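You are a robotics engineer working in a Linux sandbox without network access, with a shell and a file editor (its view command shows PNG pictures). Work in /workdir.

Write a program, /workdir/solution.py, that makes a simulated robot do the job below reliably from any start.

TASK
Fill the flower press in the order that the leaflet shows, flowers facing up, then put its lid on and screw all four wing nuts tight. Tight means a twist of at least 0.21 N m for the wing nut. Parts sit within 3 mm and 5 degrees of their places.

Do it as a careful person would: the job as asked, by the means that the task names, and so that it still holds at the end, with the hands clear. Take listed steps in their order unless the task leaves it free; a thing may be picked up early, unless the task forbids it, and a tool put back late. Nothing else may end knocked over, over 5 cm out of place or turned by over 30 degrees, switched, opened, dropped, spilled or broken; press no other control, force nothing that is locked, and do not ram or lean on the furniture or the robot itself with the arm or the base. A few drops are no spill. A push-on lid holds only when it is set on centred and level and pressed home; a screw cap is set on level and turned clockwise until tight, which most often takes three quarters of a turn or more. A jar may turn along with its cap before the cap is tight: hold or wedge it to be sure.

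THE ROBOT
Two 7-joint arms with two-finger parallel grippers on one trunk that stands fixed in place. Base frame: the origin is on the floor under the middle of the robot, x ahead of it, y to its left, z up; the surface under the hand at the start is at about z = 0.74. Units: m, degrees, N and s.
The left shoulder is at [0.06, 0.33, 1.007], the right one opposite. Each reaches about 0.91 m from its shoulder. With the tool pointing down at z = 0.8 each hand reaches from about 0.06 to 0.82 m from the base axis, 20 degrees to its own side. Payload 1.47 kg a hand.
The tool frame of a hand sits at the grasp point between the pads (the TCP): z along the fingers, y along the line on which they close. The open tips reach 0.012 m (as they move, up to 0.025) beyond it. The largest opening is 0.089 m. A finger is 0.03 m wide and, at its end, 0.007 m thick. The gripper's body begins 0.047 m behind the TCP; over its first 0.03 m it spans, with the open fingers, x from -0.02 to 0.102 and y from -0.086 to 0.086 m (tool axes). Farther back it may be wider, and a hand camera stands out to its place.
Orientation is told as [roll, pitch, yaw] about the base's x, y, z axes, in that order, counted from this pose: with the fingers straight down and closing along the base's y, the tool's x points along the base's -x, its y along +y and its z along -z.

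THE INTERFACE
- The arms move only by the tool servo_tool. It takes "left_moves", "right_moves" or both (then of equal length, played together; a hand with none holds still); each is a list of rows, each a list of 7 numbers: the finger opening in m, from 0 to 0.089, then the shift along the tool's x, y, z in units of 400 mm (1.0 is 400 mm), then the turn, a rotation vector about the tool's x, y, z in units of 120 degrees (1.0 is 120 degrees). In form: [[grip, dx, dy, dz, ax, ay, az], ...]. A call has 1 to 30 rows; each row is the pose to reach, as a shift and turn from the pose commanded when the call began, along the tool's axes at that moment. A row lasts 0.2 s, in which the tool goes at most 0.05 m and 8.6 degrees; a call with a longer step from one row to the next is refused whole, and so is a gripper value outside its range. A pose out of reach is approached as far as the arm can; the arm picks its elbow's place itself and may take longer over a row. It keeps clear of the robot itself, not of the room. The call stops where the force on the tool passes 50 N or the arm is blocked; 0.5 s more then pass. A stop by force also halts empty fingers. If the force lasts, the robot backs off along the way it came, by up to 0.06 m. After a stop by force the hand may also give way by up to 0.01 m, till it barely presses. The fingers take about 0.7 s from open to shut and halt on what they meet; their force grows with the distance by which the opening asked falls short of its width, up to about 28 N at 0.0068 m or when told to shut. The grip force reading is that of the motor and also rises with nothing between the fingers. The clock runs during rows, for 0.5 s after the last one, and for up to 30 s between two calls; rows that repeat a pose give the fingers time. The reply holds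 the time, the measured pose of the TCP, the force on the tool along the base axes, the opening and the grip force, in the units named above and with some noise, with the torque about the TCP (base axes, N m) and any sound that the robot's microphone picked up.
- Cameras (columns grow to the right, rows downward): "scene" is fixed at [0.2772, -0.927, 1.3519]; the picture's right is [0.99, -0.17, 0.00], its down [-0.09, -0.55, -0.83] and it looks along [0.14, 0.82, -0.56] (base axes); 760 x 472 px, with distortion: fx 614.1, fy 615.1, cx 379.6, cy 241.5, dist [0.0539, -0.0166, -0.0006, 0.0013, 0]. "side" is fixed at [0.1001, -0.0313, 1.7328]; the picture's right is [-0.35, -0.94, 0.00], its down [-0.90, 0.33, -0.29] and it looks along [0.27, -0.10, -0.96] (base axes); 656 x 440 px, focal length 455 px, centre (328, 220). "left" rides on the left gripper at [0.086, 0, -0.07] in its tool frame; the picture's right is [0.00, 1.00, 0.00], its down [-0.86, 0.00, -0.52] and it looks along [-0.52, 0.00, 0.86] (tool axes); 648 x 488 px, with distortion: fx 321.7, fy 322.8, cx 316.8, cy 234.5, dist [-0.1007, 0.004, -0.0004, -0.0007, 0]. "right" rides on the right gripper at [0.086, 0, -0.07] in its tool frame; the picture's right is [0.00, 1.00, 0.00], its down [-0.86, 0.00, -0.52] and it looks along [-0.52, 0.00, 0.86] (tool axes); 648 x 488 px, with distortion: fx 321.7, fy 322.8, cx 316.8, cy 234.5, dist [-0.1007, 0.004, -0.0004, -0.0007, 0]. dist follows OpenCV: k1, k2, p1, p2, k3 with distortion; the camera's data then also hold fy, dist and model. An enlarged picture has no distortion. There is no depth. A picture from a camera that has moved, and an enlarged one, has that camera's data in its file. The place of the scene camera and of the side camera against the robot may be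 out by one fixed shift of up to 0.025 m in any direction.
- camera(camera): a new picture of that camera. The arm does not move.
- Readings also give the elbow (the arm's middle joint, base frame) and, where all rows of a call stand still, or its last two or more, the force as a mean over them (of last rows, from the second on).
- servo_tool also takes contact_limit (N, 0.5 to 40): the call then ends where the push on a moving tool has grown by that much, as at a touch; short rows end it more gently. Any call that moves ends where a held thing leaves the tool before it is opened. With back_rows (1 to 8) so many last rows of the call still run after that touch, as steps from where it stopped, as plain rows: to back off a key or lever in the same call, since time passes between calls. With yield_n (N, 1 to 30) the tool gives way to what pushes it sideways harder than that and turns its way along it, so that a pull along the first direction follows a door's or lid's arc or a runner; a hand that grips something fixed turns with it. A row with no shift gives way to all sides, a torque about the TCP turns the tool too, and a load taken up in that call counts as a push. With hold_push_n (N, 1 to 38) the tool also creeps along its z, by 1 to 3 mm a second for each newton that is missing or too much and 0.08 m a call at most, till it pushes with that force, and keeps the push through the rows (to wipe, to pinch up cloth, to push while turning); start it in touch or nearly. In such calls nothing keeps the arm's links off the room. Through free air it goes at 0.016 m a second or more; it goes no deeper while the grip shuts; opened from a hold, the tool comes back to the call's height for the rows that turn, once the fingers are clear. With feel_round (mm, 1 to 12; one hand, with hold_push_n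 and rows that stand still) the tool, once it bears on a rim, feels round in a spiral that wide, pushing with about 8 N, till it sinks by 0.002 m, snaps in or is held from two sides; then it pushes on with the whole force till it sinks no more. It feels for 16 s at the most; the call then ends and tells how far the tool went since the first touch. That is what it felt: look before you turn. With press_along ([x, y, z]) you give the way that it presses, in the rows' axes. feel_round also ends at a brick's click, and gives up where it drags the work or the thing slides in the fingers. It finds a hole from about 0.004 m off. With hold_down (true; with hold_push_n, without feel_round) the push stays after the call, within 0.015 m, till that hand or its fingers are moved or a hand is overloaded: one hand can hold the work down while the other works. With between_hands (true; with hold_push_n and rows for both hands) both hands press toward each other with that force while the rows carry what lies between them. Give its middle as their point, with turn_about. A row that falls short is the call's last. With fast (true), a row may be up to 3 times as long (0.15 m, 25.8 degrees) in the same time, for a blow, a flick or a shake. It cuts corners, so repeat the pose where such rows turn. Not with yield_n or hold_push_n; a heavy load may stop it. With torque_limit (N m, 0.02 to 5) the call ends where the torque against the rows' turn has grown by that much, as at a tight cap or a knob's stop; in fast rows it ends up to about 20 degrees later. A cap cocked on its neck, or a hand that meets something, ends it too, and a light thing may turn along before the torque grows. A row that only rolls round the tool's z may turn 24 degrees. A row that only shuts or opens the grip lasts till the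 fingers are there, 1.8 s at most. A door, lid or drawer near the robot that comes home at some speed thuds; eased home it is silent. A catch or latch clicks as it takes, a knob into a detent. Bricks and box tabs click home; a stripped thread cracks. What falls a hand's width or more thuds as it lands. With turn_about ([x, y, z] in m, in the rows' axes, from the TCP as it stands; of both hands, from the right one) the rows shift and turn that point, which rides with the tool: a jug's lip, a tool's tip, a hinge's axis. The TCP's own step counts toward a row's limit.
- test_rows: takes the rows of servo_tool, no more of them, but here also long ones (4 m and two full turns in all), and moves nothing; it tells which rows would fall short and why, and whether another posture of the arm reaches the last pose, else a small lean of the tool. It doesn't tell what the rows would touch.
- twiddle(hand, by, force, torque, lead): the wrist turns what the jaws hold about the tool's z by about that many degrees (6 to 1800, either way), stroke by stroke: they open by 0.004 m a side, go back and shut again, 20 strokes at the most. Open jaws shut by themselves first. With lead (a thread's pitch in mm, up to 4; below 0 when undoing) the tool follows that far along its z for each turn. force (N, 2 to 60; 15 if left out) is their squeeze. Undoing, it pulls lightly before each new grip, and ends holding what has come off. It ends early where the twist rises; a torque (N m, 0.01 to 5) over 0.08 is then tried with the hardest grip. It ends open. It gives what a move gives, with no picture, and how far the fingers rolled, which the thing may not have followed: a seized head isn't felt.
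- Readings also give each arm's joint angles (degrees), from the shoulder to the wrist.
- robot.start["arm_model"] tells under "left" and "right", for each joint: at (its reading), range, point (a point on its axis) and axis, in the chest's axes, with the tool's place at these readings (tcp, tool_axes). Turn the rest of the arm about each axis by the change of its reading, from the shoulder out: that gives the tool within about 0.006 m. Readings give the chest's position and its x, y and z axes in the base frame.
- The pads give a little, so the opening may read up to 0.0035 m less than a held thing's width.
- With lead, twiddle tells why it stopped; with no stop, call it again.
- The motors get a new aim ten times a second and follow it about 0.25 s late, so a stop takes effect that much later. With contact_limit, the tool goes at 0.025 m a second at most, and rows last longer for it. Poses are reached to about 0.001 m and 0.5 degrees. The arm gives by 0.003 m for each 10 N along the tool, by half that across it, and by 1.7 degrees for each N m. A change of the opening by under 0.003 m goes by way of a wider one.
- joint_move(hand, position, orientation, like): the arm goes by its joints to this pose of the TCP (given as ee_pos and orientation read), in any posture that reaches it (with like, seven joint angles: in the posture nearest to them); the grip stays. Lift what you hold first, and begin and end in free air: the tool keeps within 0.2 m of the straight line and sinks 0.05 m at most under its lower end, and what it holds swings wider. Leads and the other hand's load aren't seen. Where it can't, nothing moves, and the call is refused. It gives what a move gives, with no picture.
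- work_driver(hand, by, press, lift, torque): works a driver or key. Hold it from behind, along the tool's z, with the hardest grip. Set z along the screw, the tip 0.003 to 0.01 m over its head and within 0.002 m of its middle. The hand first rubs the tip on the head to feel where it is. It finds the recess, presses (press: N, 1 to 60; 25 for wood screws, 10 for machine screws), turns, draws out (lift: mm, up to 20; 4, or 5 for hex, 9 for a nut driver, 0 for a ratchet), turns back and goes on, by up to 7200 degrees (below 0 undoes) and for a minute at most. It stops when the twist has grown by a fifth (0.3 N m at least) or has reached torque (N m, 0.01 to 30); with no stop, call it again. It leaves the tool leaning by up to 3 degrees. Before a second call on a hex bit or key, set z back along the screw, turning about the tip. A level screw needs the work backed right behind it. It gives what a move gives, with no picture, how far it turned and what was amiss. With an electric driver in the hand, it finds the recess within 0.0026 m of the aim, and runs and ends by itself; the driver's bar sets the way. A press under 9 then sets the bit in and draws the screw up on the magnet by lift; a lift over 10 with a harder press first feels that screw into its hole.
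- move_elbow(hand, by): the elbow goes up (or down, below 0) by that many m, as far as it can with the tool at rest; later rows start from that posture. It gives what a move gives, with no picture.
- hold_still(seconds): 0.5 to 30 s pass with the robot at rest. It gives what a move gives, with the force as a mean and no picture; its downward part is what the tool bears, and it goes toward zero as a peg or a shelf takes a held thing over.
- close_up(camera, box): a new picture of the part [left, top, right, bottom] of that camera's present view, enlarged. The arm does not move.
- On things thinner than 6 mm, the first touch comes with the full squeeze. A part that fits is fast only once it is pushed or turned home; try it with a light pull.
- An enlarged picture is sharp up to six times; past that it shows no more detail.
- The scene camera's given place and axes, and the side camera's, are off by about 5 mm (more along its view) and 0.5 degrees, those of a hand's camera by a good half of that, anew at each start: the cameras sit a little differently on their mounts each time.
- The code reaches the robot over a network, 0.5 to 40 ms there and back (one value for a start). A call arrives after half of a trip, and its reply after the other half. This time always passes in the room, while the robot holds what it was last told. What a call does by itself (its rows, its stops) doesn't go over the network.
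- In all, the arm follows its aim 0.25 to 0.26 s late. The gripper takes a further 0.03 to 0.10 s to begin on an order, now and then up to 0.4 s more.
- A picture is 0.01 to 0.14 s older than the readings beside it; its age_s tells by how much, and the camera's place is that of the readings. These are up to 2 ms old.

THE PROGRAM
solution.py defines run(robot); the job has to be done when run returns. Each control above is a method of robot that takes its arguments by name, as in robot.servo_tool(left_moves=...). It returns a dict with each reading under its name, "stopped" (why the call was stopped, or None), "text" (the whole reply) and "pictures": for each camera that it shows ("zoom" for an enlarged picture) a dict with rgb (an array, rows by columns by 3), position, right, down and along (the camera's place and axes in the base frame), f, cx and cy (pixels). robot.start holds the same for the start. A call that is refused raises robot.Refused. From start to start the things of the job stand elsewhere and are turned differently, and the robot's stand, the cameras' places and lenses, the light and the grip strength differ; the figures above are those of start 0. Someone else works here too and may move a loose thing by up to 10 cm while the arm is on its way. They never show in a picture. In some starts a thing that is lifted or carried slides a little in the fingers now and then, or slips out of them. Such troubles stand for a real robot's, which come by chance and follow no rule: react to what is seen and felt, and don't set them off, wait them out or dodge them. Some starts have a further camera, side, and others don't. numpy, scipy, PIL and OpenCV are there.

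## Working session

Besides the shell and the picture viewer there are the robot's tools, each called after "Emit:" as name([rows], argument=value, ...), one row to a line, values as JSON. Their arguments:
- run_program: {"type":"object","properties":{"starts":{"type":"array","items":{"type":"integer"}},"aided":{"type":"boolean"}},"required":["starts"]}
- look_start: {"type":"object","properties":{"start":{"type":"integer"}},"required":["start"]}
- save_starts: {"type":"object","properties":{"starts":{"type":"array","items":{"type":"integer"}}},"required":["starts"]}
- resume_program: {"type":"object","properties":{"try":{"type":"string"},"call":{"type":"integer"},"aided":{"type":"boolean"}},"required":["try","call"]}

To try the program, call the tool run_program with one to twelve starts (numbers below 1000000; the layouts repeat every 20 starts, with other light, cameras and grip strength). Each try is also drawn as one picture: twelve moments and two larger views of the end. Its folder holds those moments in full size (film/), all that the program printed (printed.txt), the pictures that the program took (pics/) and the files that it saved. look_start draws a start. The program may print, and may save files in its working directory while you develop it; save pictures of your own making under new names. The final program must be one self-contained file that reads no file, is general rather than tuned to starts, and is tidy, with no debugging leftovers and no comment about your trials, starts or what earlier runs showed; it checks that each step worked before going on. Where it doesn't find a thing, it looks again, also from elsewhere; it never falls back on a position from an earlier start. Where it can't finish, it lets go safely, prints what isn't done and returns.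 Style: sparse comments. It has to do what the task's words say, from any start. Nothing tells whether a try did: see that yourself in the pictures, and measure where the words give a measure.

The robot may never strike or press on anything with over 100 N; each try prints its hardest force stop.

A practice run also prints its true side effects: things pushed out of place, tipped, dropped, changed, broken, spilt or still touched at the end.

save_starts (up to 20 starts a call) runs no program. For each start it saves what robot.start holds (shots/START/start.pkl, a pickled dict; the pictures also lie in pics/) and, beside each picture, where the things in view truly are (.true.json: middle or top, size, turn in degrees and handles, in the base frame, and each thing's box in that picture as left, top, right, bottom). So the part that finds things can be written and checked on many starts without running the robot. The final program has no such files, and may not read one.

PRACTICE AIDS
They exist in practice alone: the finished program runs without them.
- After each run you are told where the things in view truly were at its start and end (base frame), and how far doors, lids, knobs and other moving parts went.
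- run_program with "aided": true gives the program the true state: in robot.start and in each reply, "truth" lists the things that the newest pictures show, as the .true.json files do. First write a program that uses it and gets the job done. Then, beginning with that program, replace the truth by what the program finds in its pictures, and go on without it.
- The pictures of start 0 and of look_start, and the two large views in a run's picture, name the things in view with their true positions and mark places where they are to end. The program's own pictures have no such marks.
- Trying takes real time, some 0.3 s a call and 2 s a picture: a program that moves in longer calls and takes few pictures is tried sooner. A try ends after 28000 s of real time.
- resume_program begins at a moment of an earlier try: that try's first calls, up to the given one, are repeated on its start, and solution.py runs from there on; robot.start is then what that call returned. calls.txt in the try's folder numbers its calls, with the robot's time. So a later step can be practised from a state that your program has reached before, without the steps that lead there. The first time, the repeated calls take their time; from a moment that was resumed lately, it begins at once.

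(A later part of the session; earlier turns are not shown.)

```bash
cd /workdir; cat src/b_vision.py
```

```text
def outline(corners, z=0.0, piece=0.01, closed=True):
    """A counter-clockwise outline as short pieces: both ends and a point 1 m out from the middle."""
    points = [vec(x, y, z) for x, y in corners]
    pieces = []
    for a, b in zip(points, points[1:] + points[:1] * closed):
        marks = np.linspace(a, b, max(1, round(np.linalg.norm(b - a) / piece)) + 1)
        pieces += [(p, q, (p + q) / 2 + unit(np.cross(b - a, Z))) for p, q in zip(marks, marks[1:])]
    return np.array(pieces)


def all_round(shape):
    return np.concatenate([shape @ rot(Z, 90 * k).T for k in range(4)])


def circle(x, y, radius, count=8):
    return [(x + radius * np.cos(a), y + radius * np.sin(a)) for a in np.arange(count) * 2 * np.pi / count]


def split(shape):
    middle = shape[:, :2].mean(1)
    return middle, shape[:, 2] - middle


FLAT = SHEET_HALF - CHAMFER
SHEET = all_round(outline([(SHEET_HALF, -FLAT), (SHEET_HALF, FLAT), (FLAT, SHEET_HALF)], closed=False))
TURNS = [Pose(R=rot(Z, turn)) for turn in (0, 90, -90, 180)]
OVER = Pose(R=rot(Y, 180))
STANDING = Pose((0, 0, SHEET_HALF), rot(Y, -90))
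SIDES = all_round(outline([(PLATE_HALF, -0.035), (PLATE_HALF, 0.035)], closed=False))
STOPS = all_round(outline([(0.074, 0.045), (0.074, 0.074), (0.045, 0.074)], closed=False))
BASE = np.concatenate([SIDES, STOPS])
RIM = all_round(outline([(PLATE_HALF, -0.06), (PLATE_HALF, 0.06)], closed=False))
BOLT_TIP = outline(circle(0, 0, 0.002, 12))
BOLT_TIPS = all_round(BOLT_TIP + (BOLT_AT, BOLT_AT, BOLT_HEIGHT))
HOLES = all_round(outline(circle(BOLT_AT, BOLT_AT, 0.0042, 12)[::-1]))
HELD_LID = np.concatenate([HOLES, RIM[np.abs(RIM[:, 0, 0]) > 0.065]])
BAR = outline([(0.009, -0.055), (0.009, 0.055), (-0.009, 0.055), (-0.009, -0.055)], 0.016)
WOOD, BROWN = vec(1.47, 1, 0.62), 0.16
FLOWERS = {"pansy": vec(0, -1, 1), "fern": vec(-1, 1, 0), "marigold": vec(1, 0, -1)}
FLOWER_CELLS = (0, 0), (44, -104), (44, 0)


def warmth(rgb):
    return (rgb[..., 0] - rgb[..., 2]) / (rgb[..., 0] + rgb[..., 2] + 20)


def wood_edge(inner, outer):
    return np.clip((warmth(inner) - warmth(outer)) / 0.3, -1, 1)


def any_edge(inner, outer):
    change = np.linalg.norm(inner - outer, axis=-1) / (np.linalg.norm(inner + outer, axis=-1) + 40)
    return change / (change + 0.03)


def brown_edge(inner, outer):
    return any_edge(inner, outer) * (warmth(inner) > BROWN)


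def card_edge(inner, outer):
    """A brown edge whose inner side is plain, unlike wood."""
    return brown_edge(inner, outer) * (1 - any_edge(inner, np.roll(inner, 1, -2)))


def white_edge(inner, outer):
    return any_edge(inner, outer) * (np.abs(warmth(inner) - 0.04) < 0.13) * (inner[..., 1] > outer[..., 1])


def scan(view, pose, shape, spread, step, edge, count=1):
    """The best (score, pose) pairs on a grid of shifts and turns, by the contrast across an outline."""
    middle, normal = split(shape)
    probes = np.stack([middle - 0.8 * step * normal, middle + 0.8 * step * normal])
    xs, ys, turns = (np.linspace(-s, s, 2 * int(np.ceil(s / d)) + 1)
                     for s, d in zip(spread, (step, step, np.degrees(step / 0.06))))
    scores = np.zeros((len(xs), len(ys), len(turns)))
    for (i, x), (k, turn) in itertools.product(enumerate(xs), enumerate(turns)):
        points = (pose.slid(x, 0, turn) @ probes)[:, None] + ys[:, None, None] * pose.R[:, 1]
        inner, outer = map(view.sample, view.project(points))
        scores[i, :, k] = np.nan_to_num(edge(inner, outer)).mean(1)
    found = []
    for _ in range(count):
        i, j, k = np.unravel_index(scores.argmax(), scores.shape)
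        found.append((scores[i, j, k], pose.slid(xs[i], ys[j], turns[k])))
        scores[np.hypot(xs[:, None] - xs[i], ys - ys[j]) < 0.04] = -1
    return found


def trace(view, shape, reach):
    """Where the first sharp edge crosses each piece: which pieces have one, its pixel, its normal in m per pixel."""
    (middle, outward), ends = split(shape), view.project(shape[:, :2])
    tangent = ends[:, 1] - ends[:, 0]
    side = tangent[:, ::-1] * (1, -1) / np.linalg.norm(tangent, axis=1, keepdims=True)
    side *= np.sign((side * (view.project(middle + 0.001 * outward) - view.project(middle))).sum(1, keepdims=True))
    scale = np.linalg.norm(middle - view.camera.p, axis=1, keepdims=True) / view.focal[0]
    across = np.linspace(-1, 1, 41) * np.maximum(reach / scale, 5)
    strips = np.linspace(ends[:, 0], ends[:, 1], 9)[1:-1, :, None] + across[..., None] * side[:, None]
    slope = np.linalg.norm(np.gradient(np.mean([view.sample(s) for s in strips], 0), axis=1), axis=-1)
    slope = ndimage.gaussian_filter1d(np.nan_to_num(slope), 1.5, axis=1)
    peaks = (slope == ndimage.maximum_filter1d(slope, 7, axis=1)) & (slope >= 0.4 * slope.max(1, keepdims=True))
    peak = peaks.argmax(1)
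    height = slope[np.arange(len(peak)), peak]
    weight = np.maximum(slope - 0.7 * height[:, None], 0) * (np.abs(np.arange(41) - peak[:, None]) <= 6) + 1e-9
    seen = (peak > 2) & (peak < 38) & (height > 2 * np.percentile(slope, 25, 1)) & (slope.min(1) > 0)
    spot = ends.mean(1) + side * ((weight * across).sum(1) / weight.sum(1))[:, None]
    return seen, spot[seen], (side * scale)[seen]


def refine(views, pose, shape, reach, free=(0, 1, 5)):
    """The pose that lays an outline, slightly grown or shrunk, on the pictures' edges; the share that agrees."""
    def moved(d):
        step = np.zeros(6)
        step[list(free)] = d[:-1]
        return pose @ Pose(step[:3] / 1000, Rotation.from_rotvec(step[3:], degrees=True).as_matrix())

    def misses(d):
        points = moved(d) @ (middle + outward * d[-1] / 1000)
        parts = [((view.project(points[seen]) - pixels) * normals).sum(1)
                 for view, (seen, pixels, normals) in zip(views, edges)]
        return np.append(1000 * np.concatenate(parts), 0.3 * len(views) * d[-1])

    middle, outward = split(shape)
    for width in (reach, 0.6 * reach):
        edges = [trace(view, pose @ shape, width) for view in views]
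        scales = np.concatenate([np.linalg.norm(normals, axis=1) for _, _, normals in edges])
        if len(scales) < 8:
            return pose, 0.0
        rough = least_squares(misses, np.zeros(len(free) + 1), loss="soft_l1", f_scale=0.3)
        fit = least_squares(misses, rough.x, loss="cauchy", f_scale=0.2)
        pose = moved(fit.x)
    return pose, (np.abs(fit.fun[:-1]) < 1500 * scales).sum() / len(shape) / len(views)


def locate(view, guess, shape, shift, turn, step=0.001, edge=any_edge):
    pose = scan(view, guess, shape, (shift, shift, turn), step, edge)[0][1]
    return refine([view], pose, shape, min(2.5 * step, 0.001 + step))


def hunt(views, shape, edge, area, spread, count, guess=None):
    """Plates that lie in this area at any slope, as (share of edges that agrees, pose), by a random search."""
    def frames(d):
        slope = Rotation.from_rotvec(d[:, 3:] * (1, 1, 0))
        return (slope * Rotation.from_rotvec(d[:, 3:] * Z)).as_matrix()

    def contrast(d, reach):
        probes = np.stack([middle - reach * normal, middle + reach * normal])[:, None] @ frames(d).transpose(0, 2, 1)
        return sum(np.nan_to_num(edge(*map(view.sample, view.project(probes + d[:, None, :3])))).mean(1) for view in views)

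    middle, normal = split(shape[::2])
    random = np.random.default_rng(0)
    slope = random.normal(size=(count, 2)) * random.choice((0.2, 0.2, 0.6), (count, 1))
    height = 0.06 * np.sin(np.linalg.norm(slope, axis=1)) + random.uniform(-0.004, 0.018, count)
    places = np.c_[random.uniform(-1, 1, (count, 2)) * spread, height]
    d = np.c_[area @ places, slope, random.uniform(0, np.pi / 2, count)]
    scores = np.concatenate([contrast(part, 0.009) for part in np.array_split(d, count // 5000 + 1)])
    d = d[np.argsort(-scores)[:150]]
    if guess:
        slope = swing(Z, guess.R[:, 2])
        d[-10:] = *guess.p, *np.radians(turn_of(slope)[:2]), np.radians(heading((slope.T @ guess.R)[:, 0]))
    for reach in np.geomspace(0.008, 0.0012, 20):
        steps = random.normal(size=(len(d), 24, 6)) * reach * (0.4, 0.4, 0.4, 8, 8, 6) * np.linspace(0, 1.5, 24)[:, None]
        scores = contrast((d[:, None] + steps).reshape(-1, 6), reach).reshape(len(d), -1)
        d = d + steps[np.arange(len(d)), scores.argmax(1)]
    found, d = [], d[np.argsort(-scores.max(1))]
    while len(d) and len(found) < 6:
        found.append(refine(views, Pose(d[0, :3], frames(d)[0]), shape, 0.0025, range(6))[::-1])
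        d = d[np.abs((d - d[0])[:, :5] / (0.01, 0.01, 0.01, 0.15, 0.15)).max(1) > 1]
    found.sort(key=lambda pair: -pair[0])
    return [(agreed, pose) for k, (agreed, pose) in enumerate(found)
            if all(np.linalg.norm(pose.p - better.p) > 0.005 for _, better in found[:k])]


def follow_slide(view, tool, held, shape):
    """The pose in the hand of a thing that may have slid between the fingers; the share of edges that agrees."""
    pads = tool @ Pose(R=rot(X, 90))
    thing = pads.inverse() @ tool @ held
    shape = thing @ shape
    shifted = refine([view], scan(view, pads, shape, (0.065, 0, 0), 0.001, any_edge)[0][1], shape, 0.002, [0])
    tipped = locate(view, scan(view, pads, shape, (0.065, 0.02, 20), 0.002, any_edge)[0][1], shape, 0.003, 3)
    slid, agreed = tipped if tipped[1] > shifted[1] + 0.1 else shifted
    return tool.inverse() @ slid @ thing, agreed


def find_base(view, area, spread):
    """The best match in this area for the top of the press's base, known by the stops at its corners; (score, pose)."""
    rough = [pose for _, pose in scan(view, area, BASE[::2], spread, 0.005, wood_edge, 4)]
    return max((scan(view, pose, BASE, (0.006, 0.006, 5), 0.002, wood_edge)[0] for pose in rough),
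               key=lambda found: found[0])


def far_sides(view, base):
    """The top edges of the base that stand against the board in this view."""
    middle, normal = split(SIDES)
    return SIDES[((base.inverse() @ view.camera.p - middle) * normal).sum(1) < 0]


def calibrate(views, base, height_doubt):
    """The error of a hand camera's mount and the pose of the base, from views of the base."""
    def unpack(d):
        mount = Pose(d[:3] / 1000, Rotation.from_rotvec(d[3:6], degrees=True).as_matrix())
        return mount, base.slid(d[6] / 1000, d[7] / 1000, d[8], d[9] / 1000), vec(1 + d[10] / 66, 1 + d[10] / 66, 1)

    def misses(d):
        mount, pose, size = unpack(d)
        parts = [((view.project(pose @ (middle * size), view.given @ mount) - pixels) * normals).sum(1)
                 for view, (middle, pixels, normals) in zip(views, edges)]
        miss = 1000 * np.concatenate(parts)
        doubt = d / (2, 2, 4, 0.2, 0.2, 0.2, 20, 20, 20, height_doubt, 0.3)
        return np.concatenate([miss / (1 + (miss / outlier) ** 2) ** 0.4, 0.25 * doubt])

    scans = [[scan(view, base + z * Z, BASE, (0.018, 0.018, 2), 0.0015, wood_edge)[0] for view in views]
             for z in np.linspace(-0.016, 0.016, 7)]
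    poses = [pose for _, pose in max(scans, key=lambda found: sum(score for score, _ in found))]
    d = np.zeros(11)
    for reach, outlier in ((0.003, 3.0), (0.0015, 0.4)):
        edges = []
        for view, pose in zip(views, poses):
            sides = far_sides(view, pose)
            seen, pixels, normals = trace(view, pose @ sides, reach)
            edges.append((split(sides)[0][seen], pixels, normals))
        fit = least_squares(misses, d)
        d = fit.x
        mount, pose, _ = unpack(d)
        poses = [pose] * len(views)
        for view in views:
            view.camera = view.given @ mount
    if (np.abs(fit.fun[:-11]) < 0.3).sum() < 12 * len(views):
        raise Trouble("the base of the press is not seen clearly")
    return mount, pose


def colour_balance(views, base):
    """The gains that give the wood of the base its usual colour."""
    wood = np.nanmedian([view.flat(base, (0.04, 0.04), 0.004)[0] for view in views], (0, 1, 2))
    return WOOD * wood[1] / wood


def read_leaflet(view, base):
    """The flowers in the order of the leaflet's steps."""
    slant = base @ Pose((0.29, 0, 0.116), rot(Y, -54) @ rot(Z, 180))
    page = np.nan_to_num(view.flat(slant, (0.19, 0.33), 0.002)[0])
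    blooms = {}
    for name, tint in FLOWERS.items():
        colour = cv2.GaussianBlur((page @ tint).astype(np.float32), (0, 0), 2.5)
        around = np.max([ndimage.shift(colour, step, order=1, mode="nearest") for step in circle(0, 0, 11)[1:]], 0)
        blooms[name] = ndimage.maximum_filter(colour - around, 21) / max((colour - around).max(), 8)

    def match(order):
        cells = [ndimage.shift(blooms[name], np.negative(cell), order=0) for name, cell in zip(order, FLOWER_CELLS)]
        return np.min(cells, 0).max()

    *_, second, best = sorted(itertools.permutations(FLOWERS), key=match)
    return best if match(best) > max(0.5, 1.3 * match(second)) else None


def kind_of(view, sheet):
    """What the upper face of a plate shows: "wood", "card", the name of a flower, or None."""
    face, _ = view.flat(sheet, (0.05, 0.05), 0.002)
    middle, border = face[8:-8, 8:-8], face[10:-10, [0, 1, -2, -1]].reshape(-1, 3)
    paper = np.nanmedian(border, 0)
    if warmth(paper) > BROWN:
        green = np.nan_to_num(middle[..., 1]) + 1
        return "card" if np.median(np.abs(green / cv2.GaussianBlur(green, (0, 0), 4) - 1)) < 0.029 else "wood"
    shade = np.nan_to_num(middle.reshape(-1, 3) / paper, nan=1)
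    ink = shade[shade.min(1) < 0.7]
    if len(ink) < 0.2 * len(shade):
        return None
    pansy, fern, marigold = np.array(list(FLOWERS.values())) @ ink.T / (ink.sum(1) + 0.3)
    shares = {"pansy": np.mean(pansy > 0.1), "fern": 0.7 * np.mean(fern > 0.03),
              "marigold": np.mean((marigold > 0.15) & (fern < -0.05))}
    return max(shares, key=shares.get) if max(shares.values()) > 0.25 else None


def print_of(view, sheet):
    """The pattern on a sheet's face, in a form fit for comparing."""
    face = np.nan_to_num(view.flat(sheet, (0.046, 0.046), 0.002)[0])
    ink = cv2.GaussianBlur(np.clip(face / (np.percentile(face, 85, (0, 1)) + 1), 0.3, 0.8), (0, 0), 1)
    return unit(ink - ink.mean((0, 1)) + 1e-9)


def find_sheets(view, area, spread):
    """The sheets that stand on edge in this area of the board: (kind, pose of the sheet)."""
    shape, sheets = STANDING @ SHEET, []
    for score, rough in scan(view, area, shape, spread, 0.003, any_edge, 6):
        foot, agreed = locate(view, rough, shape[shape[:, 0, 2] > 0.035], 0.004, 4)
        kind = kind_of(view, foot @ STANDING) if score > 0.6 and agreed > 0.7 else None
        if kind == "wood":
            kind = "card" if agreed > 0.78 else None
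        if kind and all(np.linalg.norm((foot @ STANDING).p - other.p) > 0.04 for _, other in sheets):
            sheets.append((kind, foot @ STANDING))
    return sheets


def along_bar(views, lid):
    """The pose of the lid's top, turned so that its y runs along the bar."""
    return max((lid.slid(0, 0, turn) for turn in (0, 90)),
               key=lambda way: sum(scan(view, way, BAR, (0.003, 0.003, 0), 0.001, any_edge)[0][0] for view in views))


WING = vec((6, 1), (14, 8), (15, 10), (15, 14.8), (13.7, 16.6), (10.4, 17), (8, 15.5), (5.3, 8)) / 1000
NUT = [np.array([(x, y, z) for x, y in circle(0, 0, 0.0063, 16) for z in (0, 0.0076)]),
       *(np.array([(side * u, y, v) for u, v in WING for y in (-0.0014, 0.0014)]) for side in (1, -1))]
HUB_MIDDLE, NUT_MIDDLE, WING_TIPS = vec(0, 0, 0.0038), vec(0, 0, 0.008), vec(0, 0, 0.0124)


def yellowness(rgb):
    return (rgb[..., 1] - rgb[..., 2]) / (np.abs(rgb[..., 0] - rgb[..., 2]) + 5)


def brass(view):
    rgb = view.rgb
    metal = np.clip((warmth(rgb) - 0.2) / 0.14, 0, 1) * np.clip((yellowness(rgb) - 0.43) / 0.07, 0, 1)
    bright = rgb[..., 1] - np.median(rgb[..., 1])
    glint = ((rgb[..., 1] > 235) & (bright > 40)) | ((yellowness(rgb) > 0.72) & (warmth(rgb) > 0.05) & (bright > 25))
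    return cv2.resize(np.maximum(metal, glint), None, fx=0.5, fy=0.5, interpolation=cv2.INTER_AREA)


def silhouette(view, parts, size):
    image = np.zeros(size, np.uint8)
    for part in parts:
        pixels = np.clip((view.project(part) - 0.5) * 8, -1e5, 1e5).astype(np.int32)
        cv2.fillConvexPoly(image, cv2.convexHull(pixels), 255, cv2.LINE_AA, 4)
    return image.astype(np.float32) / 255


def nut_match(views, masks, pose, margin=13):
    """From 0 to 1, how well the brass in the pictures fills a nut's shape and ends at its border."""
    total = 0.0
    for view, mask in zip(views, masks):
        inside = silhouette(view, [pose @ part for part in NUT], mask.shape)
        border = cv2.dilate(inside, np.ones((margin, margin))) - inside
        total += (inside * mask).sum() / (inside.sum() + (border * mask).sum() + 1)
    return total / len(views)


def blob_middle(views, masks, near):
    """The point where the patches of brass nearest to a point meet in these views."""
    crosses, sides = [], []
    for view, mask in zip(views, masks):
        solid = ndimage.binary_opening(ndimage.binary_closing(mask > 0.7, iterations=3), iterations=3)
        _, _, stats, centres = cv2.connectedComponentsWithStats(solid.astype(np.uint8))
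        longest, area = stats[:, 2:4].max(1), stats[:, 4]
        pixels = 2 * centres[(area > 200) & (area > 0.12 * longest ** 2) & (longest < 160)] + 0.5
        if not len(pixels):
            return near
        pixel = pixels[np.linalg.norm(pixels - view.project(near), axis=1).argmin()]
        ray = unit(view.camera.R @ np.append((pixel - view.centre) / view.focal, 1))
        crosses.append(np.eye(3) - np.outer(ray, ray))
        sides.append(crosses[-1] @ view.camera.p)
    return np.linalg.solve(np.sum(crosses, 0), np.sum(sides, 0))


def fit_nut(views, near):
    """The pose of a nut (origin under the hub, x along the wings) that lies near this point, and the match."""
    def pose_of(d):
        R = rot(Z, 5 * d[3]) @ rot(X, 5 * d[4]) @ rot(Y, 5 * d[5])
        return Pose(middle + d[:3] / 1000 - R @ NUT_MIDDLE, R)

    def improve(d, size, rounds):
        corners = d + size * np.vstack([np.zeros(6), np.eye(6)])
        fit = minimize(lambda d: -nut_match(views, masks, pose_of(d)), d, method="Nelder-Mead",
                       options={"initial_simplex": corners, "maxfev": rounds, "xatol": 0.05})
        return fit.fun, fit.x

    masks = [brass(view) for view in views]
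    middle, results = blob_middle(views, masks, near), []
    for lean, span in ((0, 180), (90, 360), (119, 360)):
        guesses = [vec(0, 0, 0, yaw / 5, lean / 5, 0) for yaw in range(0, span, 10)]
        results.append(improve(max(guesses, key=lambda d: nut_match(views, masks, pose_of(d))), 1.5, 250))
    pose = pose_of(improve(min(results, key=lambda result: result[0])[1], 0.8, 400)[1])
    return pose, nut_match(views, masks, pose, 37)


def brass_spots(view, plane, half):
    """Small lone patches of brass on a plane as (score, point), and all points of brass or wood."""
    image, points = view.flat(plane, half, 0.001)
    image = np.nan_to_num(image)
    warm = np.clip((warmth(image) - 0.1) / 0.2, 0, 1)
    glint = (yellowness(image) > 0.72) & (warmth(image) > 0.08)
    metal = np.maximum(warm * np.clip((yellowness(image) - 0.46) / 0.08, 0, 1), glint).astype(np.float32)
    distance = np.hypot(*np.mgrid[-24:25, -24:25])
    core, ring = (mask / mask.sum() for mask in (distance < 7.5, (distance > 17) & (distance < 24)))
    score = cv2.filter2D(metal, -1, core - 1.5 * ring, borderType=cv2.BORDER_CONSTANT)
    peaks = (score == ndimage.maximum_filter(score, 25)) & (score > 0.2)
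    return list(zip(score[peaks], points[peaks])), points[::2, ::2][warm[::2, ::2] > 0.9]


def clutter_round(view, plate, plane):
    """The points of a plane where brass or wood is seen beside a sheet."""
    points = brass_spots(view, plane, (0.16, 0.16))[1]
    eye, local = plate.inverse() @ view.camera.p, plate.inverse() @ points
    x, y, _ = np.abs(eye + (local - eye) * eye[2] / (eye - local)[:, 2:]).T
    return points[(np.maximum(x, y) > SHEET_HALF + 0.003) | (x + y > SHEET_HALF + FLAT + 0.004)]


def nut_on_bolt(view, base, corner):
    """The heading of the wings of the nut on this bolt, or None if it bears no nut."""
    def colours(points):
        return np.nan_to_num(view.sample(view.project(bolt @ points)))

    def brass_at(points):
        rgb = colours(points)
        yellow = np.clip((yellowness(rgb) - yellowness(wood) - 0.02) / 0.08, 0, 1) * (warmth(rgb) > 0.15)
        return np.maximum(yellow, rgb[..., 1] > 1.2 * wood[1])

    bolt = base.slid(*np.multiply(corner, BOLT_AT), z=BOLT_HEIGHT)
    wood = np.percentile(colours(np.array([[(x, y, -0.007) for x, y in circle(0, 0, 0.0105, 36)]]))[0], 60, 0)
    if brass_at(np.array([[(x, y, 0.003) for x, y in circle(0, 0, 0.0052, 24)]])).mean() < 0.35:
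        return None
    wings = np.array([(u, y, 0.011) for u in np.linspace(-0.014, 0.014, 15) for y in (-0.001, 0, 0.001) if abs(u) > 0.007])
    fill = brass_at(np.array([wings @ rot(Z, yaw).T for yaw in range(180)])).mean(1)
    return base.yaw + ndimage.gaussian_filter1d(fill, 4, mode="wrap").argmax()
```

```bash
cd /workdir; sed -n 1,470p src/c_job.py
```

```text
@functools.cache
def hand_points(opening):
    """Points on the outside of a gripper, in its tool frame."""
    w = opening / 2
    profile = [(w, TIP), (w + FINGER, TIP), (w + 0.0135, 0.0145), (w + 0.018, -0.01), (0.053 + 0.75 * w, -0.039),
               (0.052, -0.06)]
    points = [(x, side * y, z) for a, b in zip(profile, profile[1:]) for y, z in np.linspace(a, b, 5)
              for x in np.linspace(-0.015, 0.015, 7) for side in (1, -1)]
    boxes = [((-0.02, -0.052, -0.06), (0.02, 0.052, -0.039)), ((-0.042, -0.052, -0.14), (0.042, 0.052, -0.06)),
             ((-0.063, -0.035, -0.13), (0, 0.035, -0.09)), ((0, -0.03, -0.11), (0.112, 0.03, -0.07)),
             ((-0.05, -0.055, -WRIST), (0.05, 0.055, -0.14))]
    for box in boxes:
        points += itertools.product(*(np.linspace(a, b, int((b - a) / 0.012) + 2) for a, b in zip(*box)))
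    return np.array(points)


class Relief:
    """How high things stand round the press, on a grid of 1 mm in the frame of its base."""

    def __init__(self):
        x, y = np.mgrid[-350:401, -650:651] / 1000
        self.height = np.maximum(x - 0.16, 0) * 1.38 - PLATE - BOARD
        self.height[(abs(x + 0.01) < 0.153) & (abs(y) < 0.403)] = -PLATE

    @staticmethod
    def cells(points):
        return tuple(np.clip(np.round(points[:, :2] * 1000) + (350, 650), 0, (750, 1300)).astype(int).T)

    def add(self, points):
        np.maximum.at(self.height, self.cells(points), points[:, 2])

    def block(self, top, half_x, half_y):
        self.add(top @ np.mgrid[-half_x:half_x:0.0006, -half_y:half_y:0.0006, :1].reshape(3, -1).T)

    def strew(self, points, height):
        """Add what is seen at these points, where nothing is known to stand."""
        seen = np.zeros(self.height.shape, bool)
        seen[self.cells(points)] = True
        seen = ndimage.maximum_filter(seen & (ndimage.maximum_filter(self.height, 9) <= -PLATE), 5)
        self.height[seen] = height

    def under(self, points):
        return self.height[self.cells(points)]


def pinched(tool, thing, axis):
    """The pose of a thing in the hand, once the fingers have centred it and turned this axis of it to theirs."""
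    held = tool.inverse() @ thing
    across = held.R @ axis
    return Pose(held.p * (1, 0, 1), swing(across, np.sign(across[1]) * Y) @ held.R)


def pinched_nut(tool, nut):
    return pinched(tool, nut, np.eye(3)[np.abs(tool.R[:, 1] @ nut.R).argmax()])


def away_from(spots, point):
    return [spot for spot in spots if np.hypot(*(spot - point)[:2]) > 0.03]


def edge_grip(side, slant, along=0.0):
    """A tool pose on the left or right edge of a sheet, in the sheet's frame."""
    R = rot(Z, -side * slant) @ np.array([X, side * Z, -side * Y]).T
    return Pose(vec(along, side * (SHEET_HALF - 0.012), 0) - TIP * R[:, 2], R)


def scoop(edge, depth, slant, dip, roll, gap):
    """A tool pose whose lower pad is this far below an edge (x outward) and reaches this far past it."""
    R = rot(Z, slant) @ rot(Y, -dip) @ np.array([-roll * Y, roll * Z, -X]).T
    contact = vec(0.015 * abs(np.sin(np.radians(slant))), 0, 0)
    return edge @ Pose(contact - R @ vec(0, -roll * gap, TIP - depth), R)


def leaning(tool, toward, degrees):
    """A tool pose tipped about its finger tips, so that the wrist moves this way."""
    R = rot(np.cross(Z, toward), degrees) @ tool.R
    return Pose(tool @ (TIP * Z) - TIP * R[:, 2], R)


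def rolling(start, degrees, opening, rate):
    """Steps that turn a hand clockwise, following the thread."""
    return [(start.slid(0, 0, turn, PITCH * max(turn, 0) / 360), opening)
            for turn in np.linspace(0, degrees, int(np.ceil(abs(degrees) / rate)) + 1)[1:]]


class Job:
    def __init__(self, robot):
        self.robot = robot
        self.arms = self.right, self.left = Arm(robot, "right"), Arm(robot, "left")
        self.driver = None
        self.stack, self.fetcher, self.patterns = 0.0, {}, {}
        self.kind, self.thickness, self.sheet_out = None, 0.0, False
        self.spots, self.tried = [], []
        self.survey_offsets = itertools.cycle((0.02, 0.1, -0.04))
        self.wings, self.turned, self.twists = {}, dict.fromkeys(CORNERS, 0.0), dict.fromkeys(CORNERS, 0.0)
        # These are kept in the frame of the press's base.
        self.holders, self.standing, self.lid, self.clutter, self.relief = [], [], None, np.zeros((0, 3)), None

    @property
    def base(self):
        return self.driver.base

    def other(self, arm):
        return self.left if arm is self.right else self.right

    def nearest(self, point):
        return min(self.arms, key=lambda arm: np.linalg.norm(point - arm.shoulder))

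    def use(self, arm):
        self.other(arm).park()
        return arm

    def let_go(self):
        """Set down what the hands hold, and lift them clear."""
        self.wings = {}
        for arm in self.arms:
            with contextlib.suppress(self.robot.Refused):
                holding = arm.opening == 0 and arm.width > 0.001
                if holding:
                    arm.touch(0.3, 3, 0.005)
                if holding or arm.aim.p[2] < 0.88:
                    arm.grip(min(arm.width + 0.015, OPEN))
                    arm.attempt(arm.aim.slid(0, 0, z=-0.025), step=0.006, contact_limit=6)
                    arm.attempt(arm.aim + max(0.92 - arm.aim.p[2], 0.05) * Z, step=0.02)

    def retry(self, step, *arguments, tries=3):
        for left in reversed(range(tries)):
            try:
                return step(*arguments)
            except (Trouble, self.robot.Refused):
                if not left:
                    raise
                self.let_go()

    def find_press(self):
        for arm in self.arms:
            arm.wake()
        for arm, x, y in (self.right, 0.33, -0.15), (self.right, 0.45, -0.05), (self.left, 0.38, 0.15):
            view = self.use(arm).look(vec(x + 0.17, y, TABLE), vec(x, y, 1.19), roll=30)
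            score, base = find_base(view, Pose((0.52, -0.05, TABLE + BOARD + PLATE)), (0.25, 0.4, 45))
            if score > 0.3:
                self.driver = self.nearest(base.p)
                self.driver.base = base
                return
        raise Trouble("the press was not found")

    def gauge(self, arm):
        """Calibrate a hand's camera on the base of the press, whose height is found by touch."""
        self.use(arm)
        centre, s = self.base.p, arm.side
        eyes = (-0.17, 0.03 * s, 0.27), (-0.02, 0.12 * s, 0.29), (0, 0, 0.26), (-0.03, -0.08 * s, 0.34)
        views = [arm.look(centre, centre + eye, 0.1, roll) for eye, roll in zip(eyes, (30, 110, 190, 260))]
        base = calibrate(views, self.base, 5)[1]
        above = Pose(base @ vec(-0.03, 0.03 * s, TIP + 0.008), down(180))
        if arm.reaches(above + 0.05 * Z):
            arm.travel(above, 0.9, opening=0)
            if not arm.touch(0.018):
                raise Trouble("the base of the press was not felt")
            base.p[2] = arm.pose.p[2] - TIP
            arm.move(arm.aim + 0.1 * Z)
        else:
            base.p[2] = centre[2]
        arm.correction, arm.base = calibrate(views, base, 0.2)
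        arm.balance = colour_balance(views, arm.base)

    def read_order(self):
        arm, centre = self.use(self.right), self.base.p
        for eye in (-0.08, 0, 0.36), (-0.05, -0.08, 0.32), (-0.14, 0.06, 0.4):
            order = read_leaflet(arm.look(centre + (0.29, 0, 0.12), centre + eye, roll=30), arm.base)
            if order:
                return [kind for flower in order for kind in ("card", flower)]
        raise Trouble("the leaflet could not be read")

    def overhead(self, arm):
        """A picture of the press from straight above, by which its place is brought up to date."""
        view = self.use(arm).look(arm.base.p, arm.base.p + 0.27 * Z, 0.11)
        for guess in arm.base, find_base(view, arm.base, (0.05, 0.05, 10))[1]:
            base, agreed = locate(view, guess, BOLT_TIPS, 0.008, 2.5, 0.0005)
            shift = arm.base.inverse() @ base
            if agreed > min(0.45 + 40 * np.linalg.norm(shift.p), 0.65):
                for each in self.arms:
                    each.base = each.base @ shift
                break
        return view

    def map_out(self):
        """Note how high things stand; wood or brass that is not accounted for counts as a nut."""
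        self.relief = relief = Relief()
        relief.block(Pose(self.stack * Z), 0.0685, 0.0685)
        for corner in CORNERS:
            bolt = vec(*np.multiply(corner, BOLT_AT), BOLT_HEIGHT + 0.002)
            relief.block(Pose(bolt * (1.12, 1.12, 0)), 0.0165, 0.0165)
            relief.block(Pose(bolt), 0.005, 0.005)
            if corner in self.wings:
                relief.block(Pose(bolt + 0.012 * Z, rot(Z, self.wings[corner] - self.base.yaw)), 0.017, 0.009)
        for spot in self.holders:
            relief.block(Pose(spot + 0.004 * Z), 0.011, 0.025)
        for spot in self.standing:
            relief.block(Pose(spot + 0.113 * Z), 0.007, 0.063)
        if self.lid:
            relief.block(self.lid + 0.001 * Z, 0.0685, 0.0685)
            relief.block(self.lid + 0.017 * Z, 0.011, 0.057)
        relief.strew(self.clutter, 0.008)

    def clears(self, arm, tool, opening):
        points = arm.base.inverse() @ tool @ hand_points(opening)
        return (points[:, 2] > self.relief.under(points)).all()

    def fits(self, arm, tool, opening):
        """Whether the hand reaches this pose from above without touching anything."""
        return self.clears(arm, tool, opening) and arm.reaches(tool) and arm.reaches(tool + 0.05 * Z)

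    def untried(self, tool):
        return not any(np.allclose(tool.R, other.R, atol=0.1) and np.allclose(tool.p, other.p, atol=0.005)
                       for other in self.tried)

    def rub(self, arm, first, last, opening):
        """Set the finger tips down on a thing, and take it along from one pose of the hand to another."""
        self.use(arm).travel(first + 0.035 * Z, 0.93, opening=opening)
        arm.touch(0.05, 2, 0.003)
        shift, turn = (last.p - first.p) * (1, 1, 0), wrap(last.yaw - first.yaw)
        arm.press(3, [(Pose(arm.aim.p + k * shift, rot(Z, k * turn) @ arm.aim.R), opening)
                      for k in np.linspace(-0.1, 1.05, 30).clip(0, 1)])
        arm.move(arm.aim + 0.1 * Z)

    def find_plates(self, first, shape, edge, wanted):
        """Plates that lie anywhere round the press, as (arm, pose of the plate's top, close views of it)."""
        for arm, y in (first, 0.25), (first, 0), (self.other(first), 0.25):
            area = self.use(arm).base.slid(0, y * arm.side, z=-PLATE)
            views = [arm.look(area.p, area @ vec(*eye)) for eye in ((-0.02, 0, 0.42), (-0.14, 0, 0.41))]
            for agreed, rough in hunt(views, shape, edge, area, (0.2, 0.18), 50000):
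                if agreed > 0.5 and wanted(arm.base.inverse() @ rough, {kind_of(view, rough) for view in views}):
                    eyes = (0, 0, 0.3), (-0.15, 0.08 * arm.side, 0.26), (-0.08, -0.15 * arm.side, 0.26)
                    near = [arm.look(rough.p, rough.p + eye, radius) for eye, radius in zip(eyes, (0.16, 0.11, 0.11))]
                    agreed, plate = hunt(near, shape, edge, Pose((*rough.p[:2], area.p[2])), 0.02, 10000, rough)[0]
                    if agreed > 0.7 and wanted(arm.base.inverse() @ plate, {kind_of(view, plate) for view in near}):
                        yield arm, plate, near

    # The sheets

    def see_sheets(self, arm, kinds, count):
        """The poses of the sheets of these kinds that stand on this arm's side."""
        area, sheets = self.use(arm).base.slid(0, 0.26 * arm.side, z=-PLATE), []
        for eye in (-0.22, 0, 0.37), (-0.17, 0.06 * arm.side, 0.37), (-0.26, -0.04 * arm.side, 0.35):
            view = arm.look(area @ vec(-0.04, 0, 0.06), area @ vec(*eye), 0.19, roll=45)
            for kind, sheet in find_sheets(view, area, (0.16, 0.15, 0)):
                self.fetcher[kind], spot = arm, (arm.base.inverse() @ sheet.p) * (1, 1, 0)
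                self.patterns.setdefault(kind, print_of(view, sheet))
                self.holders, self.standing = (away_from(spots, spot) + [spot] for spots in (self.holders, self.standing))
                if kind in kinds:
                    sheets = [other for other in sheets if np.linalg.norm(other.p - sheet.p) > 0.03] + [sheet]
            if len(sheets) >= count:
                break
        return sheets

    def take_stock(self, order):
        self.lid = self.find_lid()
        for arm in self.arms:
            self.see_sheets(arm, order, 3)
        for kind in set(order) - set(self.fetcher):
            raise Trouble(f"no {kind} is seen in a holder")

    def tilted_place(self, arm):
        """The line on which a sheet's far edge is set down, and the sheet's pose as it gets there."""
        hinge = arm.base.slid(0, -arm.side * (SHEET_HALF - 0.0025), z=self.stack)
        return hinge, hinge @ Pose(R=rot(X, 25 * arm.side)) @ Pose((0, arm.side * SHEET_HALF, self.thickness / 2))

    def sheet_grip(self, arm, sheet):
        """A tool pose at the outer edge of a standing sheet, such that the press is in reach too."""
        place = self.tilted_place(arm)[1]
        ways = [(22, 0), (26, 0), (26, -0.01), (30, -0.01), (30, -0.02), (34, -0.02)]
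        if arm.base.p[1] * arm.side <= 0:
            ways = [(8, 0), (14, 0), (14, -0.01)] + ways
        return sheet @ min((edge_grip(arm.side, *way) for way in ways),
                           key=lambda grip: max(REACH, arm.stretch(sheet @ grip), arm.stretch(place @ grip)))

    def pluck_sheet(self, arm, sheet):
        """Pinch a standing sheet and lift it; its pose in the hand."""
        grasp = self.sheet_grip(arm, sheet)
        arm.fly(arm.within_reach(Pose(grasp.p * (1, 1, 0) + HIGH * Z, grasp.R)), (-35, 20, 10, 115, 50, 100, -142))
        arm.move(Pose(grasp.p * (1, 1, 0) + (sheet.p[2] + 0.085) * Z, grasp.R), opening=0.026)
        arm.move(grasp, step=0.005, rest=1, contact_limit=6)
        self.sheet_out = True
        arm.grip(0)
        arm.check_grip(0.0005, 0.005)
        held = pinched(arm.pose, sheet, Z)
        self.standing = away_from(self.standing, arm.base.inverse() @ sheet.p)
        arm.move(arm.aim + 0.065 * Z, step=0.01)
        return held

    def scoops(self, top):
        """Ways to get a finger under a loose sheet, as (merit, arm, its pose in the hand, edge, two tool poses)."""
        places = [(turn, along) for turn in range(0, 360, 90) for along in (0, 0.02, -0.02)]
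        places += [(turn, 0) for turn in range(45, 360, 90)]
        for (turn, along), slant, roll, arm in itertools.product(places, (0, 15, -15, 30, -30), (1, -1), self.arms):
            local = Pose(R=rot(Z, turn)).slid((SHEET_HALF + FLAT) / 2 ** 0.5 if turn % 90 else SHEET_HALF, along)
            edge = (arm.base @ top @ local).slid(0, 0, z=-self.thickness)
            for depth, dip in itertools.product((0.012, 0.008, 0.005, 0.0035), (0, 12, 22, 30, 37, 44)):
                tool = scoop(edge, depth, slant, dip, roll, 0.012 if dip else 0.009)
                outside = tool + (depth + 0.006) * edge.R[:, 0]
                if all(self.fits(arm, pose + -0.0005 * Z, 0.024) for pose in (tool, outside)):
                    if self.untried(tool):
                        held = scoop(local, depth, slant, 0, roll, 0).inverse()
                        yield depth / (1 + abs(slant) / 30), arm, held, edge, outside, tool
                    break

    def scoop_sheet(self, top, turns):
        """Pinch a loose sheet by a raised edge and lift it; the arm, and the sheet's pose in the hand."""
        self.map_out()
        ways = list(self.scoops(top))
        if not ways:
            self.draw_to_edge(top)
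            raise Trouble("a loose sheet has no edge that a finger gets under")
        _, arm, held, edge, outside, tool = max(
            ways, key=lambda way: way[0] * (1.6 if self.layable(*way[1:3], turns) else 1))
        self.tried.append(tool)
        self.use(arm).park()
        arm.travel(outside + 0.03 * Z, 0.98, opening=0.024)
        arm.move(outside + 0.003 * Z, step=0.005, contact_limit=4)
        arm.settle(outside, 0.0008, 3, step=0.003)
        for lift in 0, 0.001, 0.002:
            if arm.attempt(tool + lift * Z, step=0.002, rest=1, contact_limit=4):
                break
        arm.grip(0)
        arm.check_grip(0.0005, 0.019)
        # The sheet swings up about its far edge until it lies flat between the pads.
        span, normal = 2 * SHEET_HALF * edge.R[:, 0], edge.R[:, 2]
        arm.move(arm.aim + (swing(normal, tool.R @ held.R[:, 2]) @ span - span), step=0.006)
        arm.move(arm.within_reach(arm.aim + (HIGH - arm.aim.p[2]) * Z), step=0.03)
        arm.check_grip(0.0005, 0.005)
        return arm, held

    def drag(self, start, goal):
        """Move a lying sheet with two finger tips on its margins; the poses are in the base's frame."""
        self.map_out()
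        for arm, turn in itertools.product((self.driver, self.other(self.driver)), (0, 180, 90, 270)):
            first, last = (arm.base @ Pose(pose.p + TIP * Z, down(pose.yaw + turn)) for pose in (start, goal))
            if all(self.fits(arm, pose + 0.015 * Z, OPEN) for pose in (first, last)):
                return self.rub(arm, first, last, OPEN)

    def draw_to_edge(self, top):
        """Drag a sheet to where it juts out over the board's edge."""
        def cost(goal):
            swept = np.concatenate([SHEET[:, 0] @ goal.R.T + p for p in np.linspace(top.p, goal.p, 12)])
            return np.linalg.norm(goal.p - top.p) + 5 * np.mean(self.relief.under(swept) > -PLATE)

        x, y, _ = top.p
        spots = (0.115, y), (-0.135, y), (x, 0.375 * np.sign(y)), (0, 0.375 * np.sign(y)), (0.08, 0.375 * np.sign(y))
        goals = [Pose((*spot, self.thickness - PLATE), rot(Z, top.yaw - wrap(top.yaw, 90))) for spot in spots]
        for goal in sorted(goals, key=cost):
            if self.untried(goal) and any(self.scoops(goal)):
                self.tried.append(goal)
                self.drag(top, goal)
                return

    def hover(self, arm):
        return self.tilted_place(arm)[1] + vec(0, 0.007 * arm.side, 0.057 - self.stack / 2)

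    def carry_sheet(self, arm, held):
        """Take a sheet to above the press, and tip it face up on the first part of the way."""
        start, hover = (arm.aim @ held).p, self.hover(arm)
        ways = [Pose(start + (hover.p - start) * (0.2, share, 1) + 0.015 * X, hover.R) for share in (0.35, 0.5, 0.7)]
        ways = [tool for tool in (way @ held.inverse() for way in ways) if arm.stretch(tool) < REACH]
        arm.move(*ways[:1], step=0.01, contact_limit=4)
        arm.move(hover @ held.inverse())

    def upright(self, view, sheet):
        """The pose of a sheet, turned so that its flower points as it did in the holder."""
        fits = [(print_of(view, sheet @ turn) * self.patterns[self.kind]).sum() for turn in TURNS]
        return sheet if self.kind == "card" else sheet @ TURNS[np.argmax(np.add(fits, (0.1, 0, 0, 0)))]

    def see_in_hand(self, arm, held):
        watcher = self.other(arm)
        frame = watcher.base @ arm.base.inverse() @ arm.pose
        face = (frame @ held).slid(0, 0, z=self.thickness / 2)
        for eye in (-0.05, -0.14 * arm.side, 0.25), (-0.12, -0.1 * arm.side, 0.24), (0.03, -0.15 * arm.side, 0.24):
            view = watcher.look(face.p, face.p + eye, 0.12, roll=60)
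            for spread in (0.02, 0.014, 14), (0.07, 0.04, 45):
                seen, agreed = locate(view, scan(view, face, SHEET, spread, 0.002, any_edge)[0][1], SHEET, 0.003, 3)
                if agreed > 0.65:
                    return frame.inverse() @ self.upright(view, seen).slid(0, 0, z=-self.thickness / 2)
        raise Trouble("the sheet is not seen in the hand")

    def layable(self, arm, held, turns):
        """The first of these turns of a held sheet in which this arm can lay it, as its pose in the hand."""
        for turn in turns:
            grip = (held @ turn).inverse()
            along, across, _ = grip @ (TIP * Z)
            tool = self.tilted_place(arm)[1] @ grip
            if (abs(along) < 0.026 and 0.036 < arm.side * across < 0.0545 and grip.R[0, 0] > 0.75
                    and arm.stretch(tool) < REACH + 0.01 and self.clears(arm, tool, self.thickness)):
                return held @ turn
        return None

    def meeting(self, giver, held):
        """Where a held sheet is offered, face up, and the grip by which the other hand takes it."""
        taker, hold = self.other(giver), held.inverse()
        slants = sorted((0, 14, 22, 28), key=lambda slant: not self.layable(
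            taker, edge_grip(taker.side, slant).inverse(), TURNS[:1]))
        for turn in (0, 90, -90, 180):
            grip = Pose(R=rot(Z, turn * taker.side)) @ edge_grip(taker.side, slants[0])
            sheet = Pose((0.45, 0, 0.97), rot(Z, 90 - heading(giver.side * (grip.R - hold.R)[:, 2])))
            if np.linalg.norm(grip.p - hold.p) > 0.095 and (sheet @ hold).R[0, 2] > -0.5:
                return sheet, grip
        raise Trouble("a sheet cannot be handed over")

    def hand_over(self, giver, held):
        """Pass a sheet to the other hand, which takes it by the middle of an edge; its pose in that hand."""
        taker = self.other(giver)
        taker.park()
        offer = self.meeting(giver, held)[0] @ held.inverse()
        giver.fly(offer + 0.08 * Z, (-10, 0, 10, 100, 80, 90, 0))
        giver.move(offer, rest=1)
        held = self.see_in_hand(giver, held)
        sheet, grip = self.meeting(giver, held)
        giver.move(sheet @ held.inverse(), rest=1)
        sheet = taker.base @ giver.base.inverse() @ giver.pose @ held
        taker.move((sheet @ grip).slid(0, 0, z=-0.07) + 0.13 * Z, (sheet @ grip).slid(0, 0, z=-0.04), opening=0.026)
        taker.move(sheet @ grip, step=0.005, rest=1, contact_limit=6)
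        taker.grip(0)
        taker.check_grip(0.0005, 0.005)
        giver.grip(0.026)
        giver.move(giver.aim.slid(0, 0, z=-0.06), step=0.015)
        giver.park()
        return pinched(taker.pose, sheet, Z)

    def put_in(self, arm, held, turns):
        """Lay a held sheet in the press, passing it from hand to hand until the grip allows that; the arm that did."""
        self.clutter = self.clutter[:0]
        self.map_out()
        for rounds in range(9):
            ready = self.layable(arm, held, turns if rounds < 5 else turns + TURNS)
            if not ready:
                arm, held = self.other(arm), self.hand_over(arm, held)
                continue
            hover = self.hover(arm) @ ready.inverse()
            arm.travel(hover, arm.aim.p[2])
            held = self.see_in_hand(arm, ready)
            if self.layable(arm, held, TURNS[:1]) and self.lay_sheet(arm, held):
                return arm
        raise Trouble("a sheet does not go into the press")

    def lay_sheet(self, arm, held):
        """Set the sheet's far edge down between the bolts, then lower the near edge on one finger."""
        s = arm.side
        hinge, tilted = self.tilted_place(arm)
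        clear = s * 0.007 * Y
        tool = tilted @ held.inverse()
        arm.move(tool + clear + 0.04 * Z)
        if not arm.attempt(tool + clear + 0.005 * Z, step=0.005, contact_limit=4):
            arm.check_grip(0.0005, 0.005)
            return False
        arm.move(tool + 0.003 * Z, step=0.003)
        arm.move(tool, step=0.002)
        self.lower_edge(arm, hinge)
        arm.move(arm.aim + s * 0.01 * Y, step=0.002)
        arm.move(arm.aim + vec(0, s * 0.01, 0.03), step=0.015)
        arm.move(arm.aim + 0.12 * Z)
        return True

    def lower_edge(self, arm, hinge):
        s, start = arm.side, arm.aim.R
        pointing = hinge.R @ rot(X, 50 * s) @ (-s * Y)
        turn = turn_of(start.T @ np.array([hinge.R[:, 0], np.cross(pointing, hinge.R[:, 0]), pointing]).T)
        last = np.degrees(max(0.0097 - self.stack, 0.0037) / (2 * SHEET_HALF))
        lower, steps = -np.sign(start[2, 1]), []
        along, reach, _ = rot(X, -25 * s) @ (hinge.inverse() @ (arm.aim @ (TIP * Z)))
        overlap = 2 * SHEET_HALF - s * reach
```

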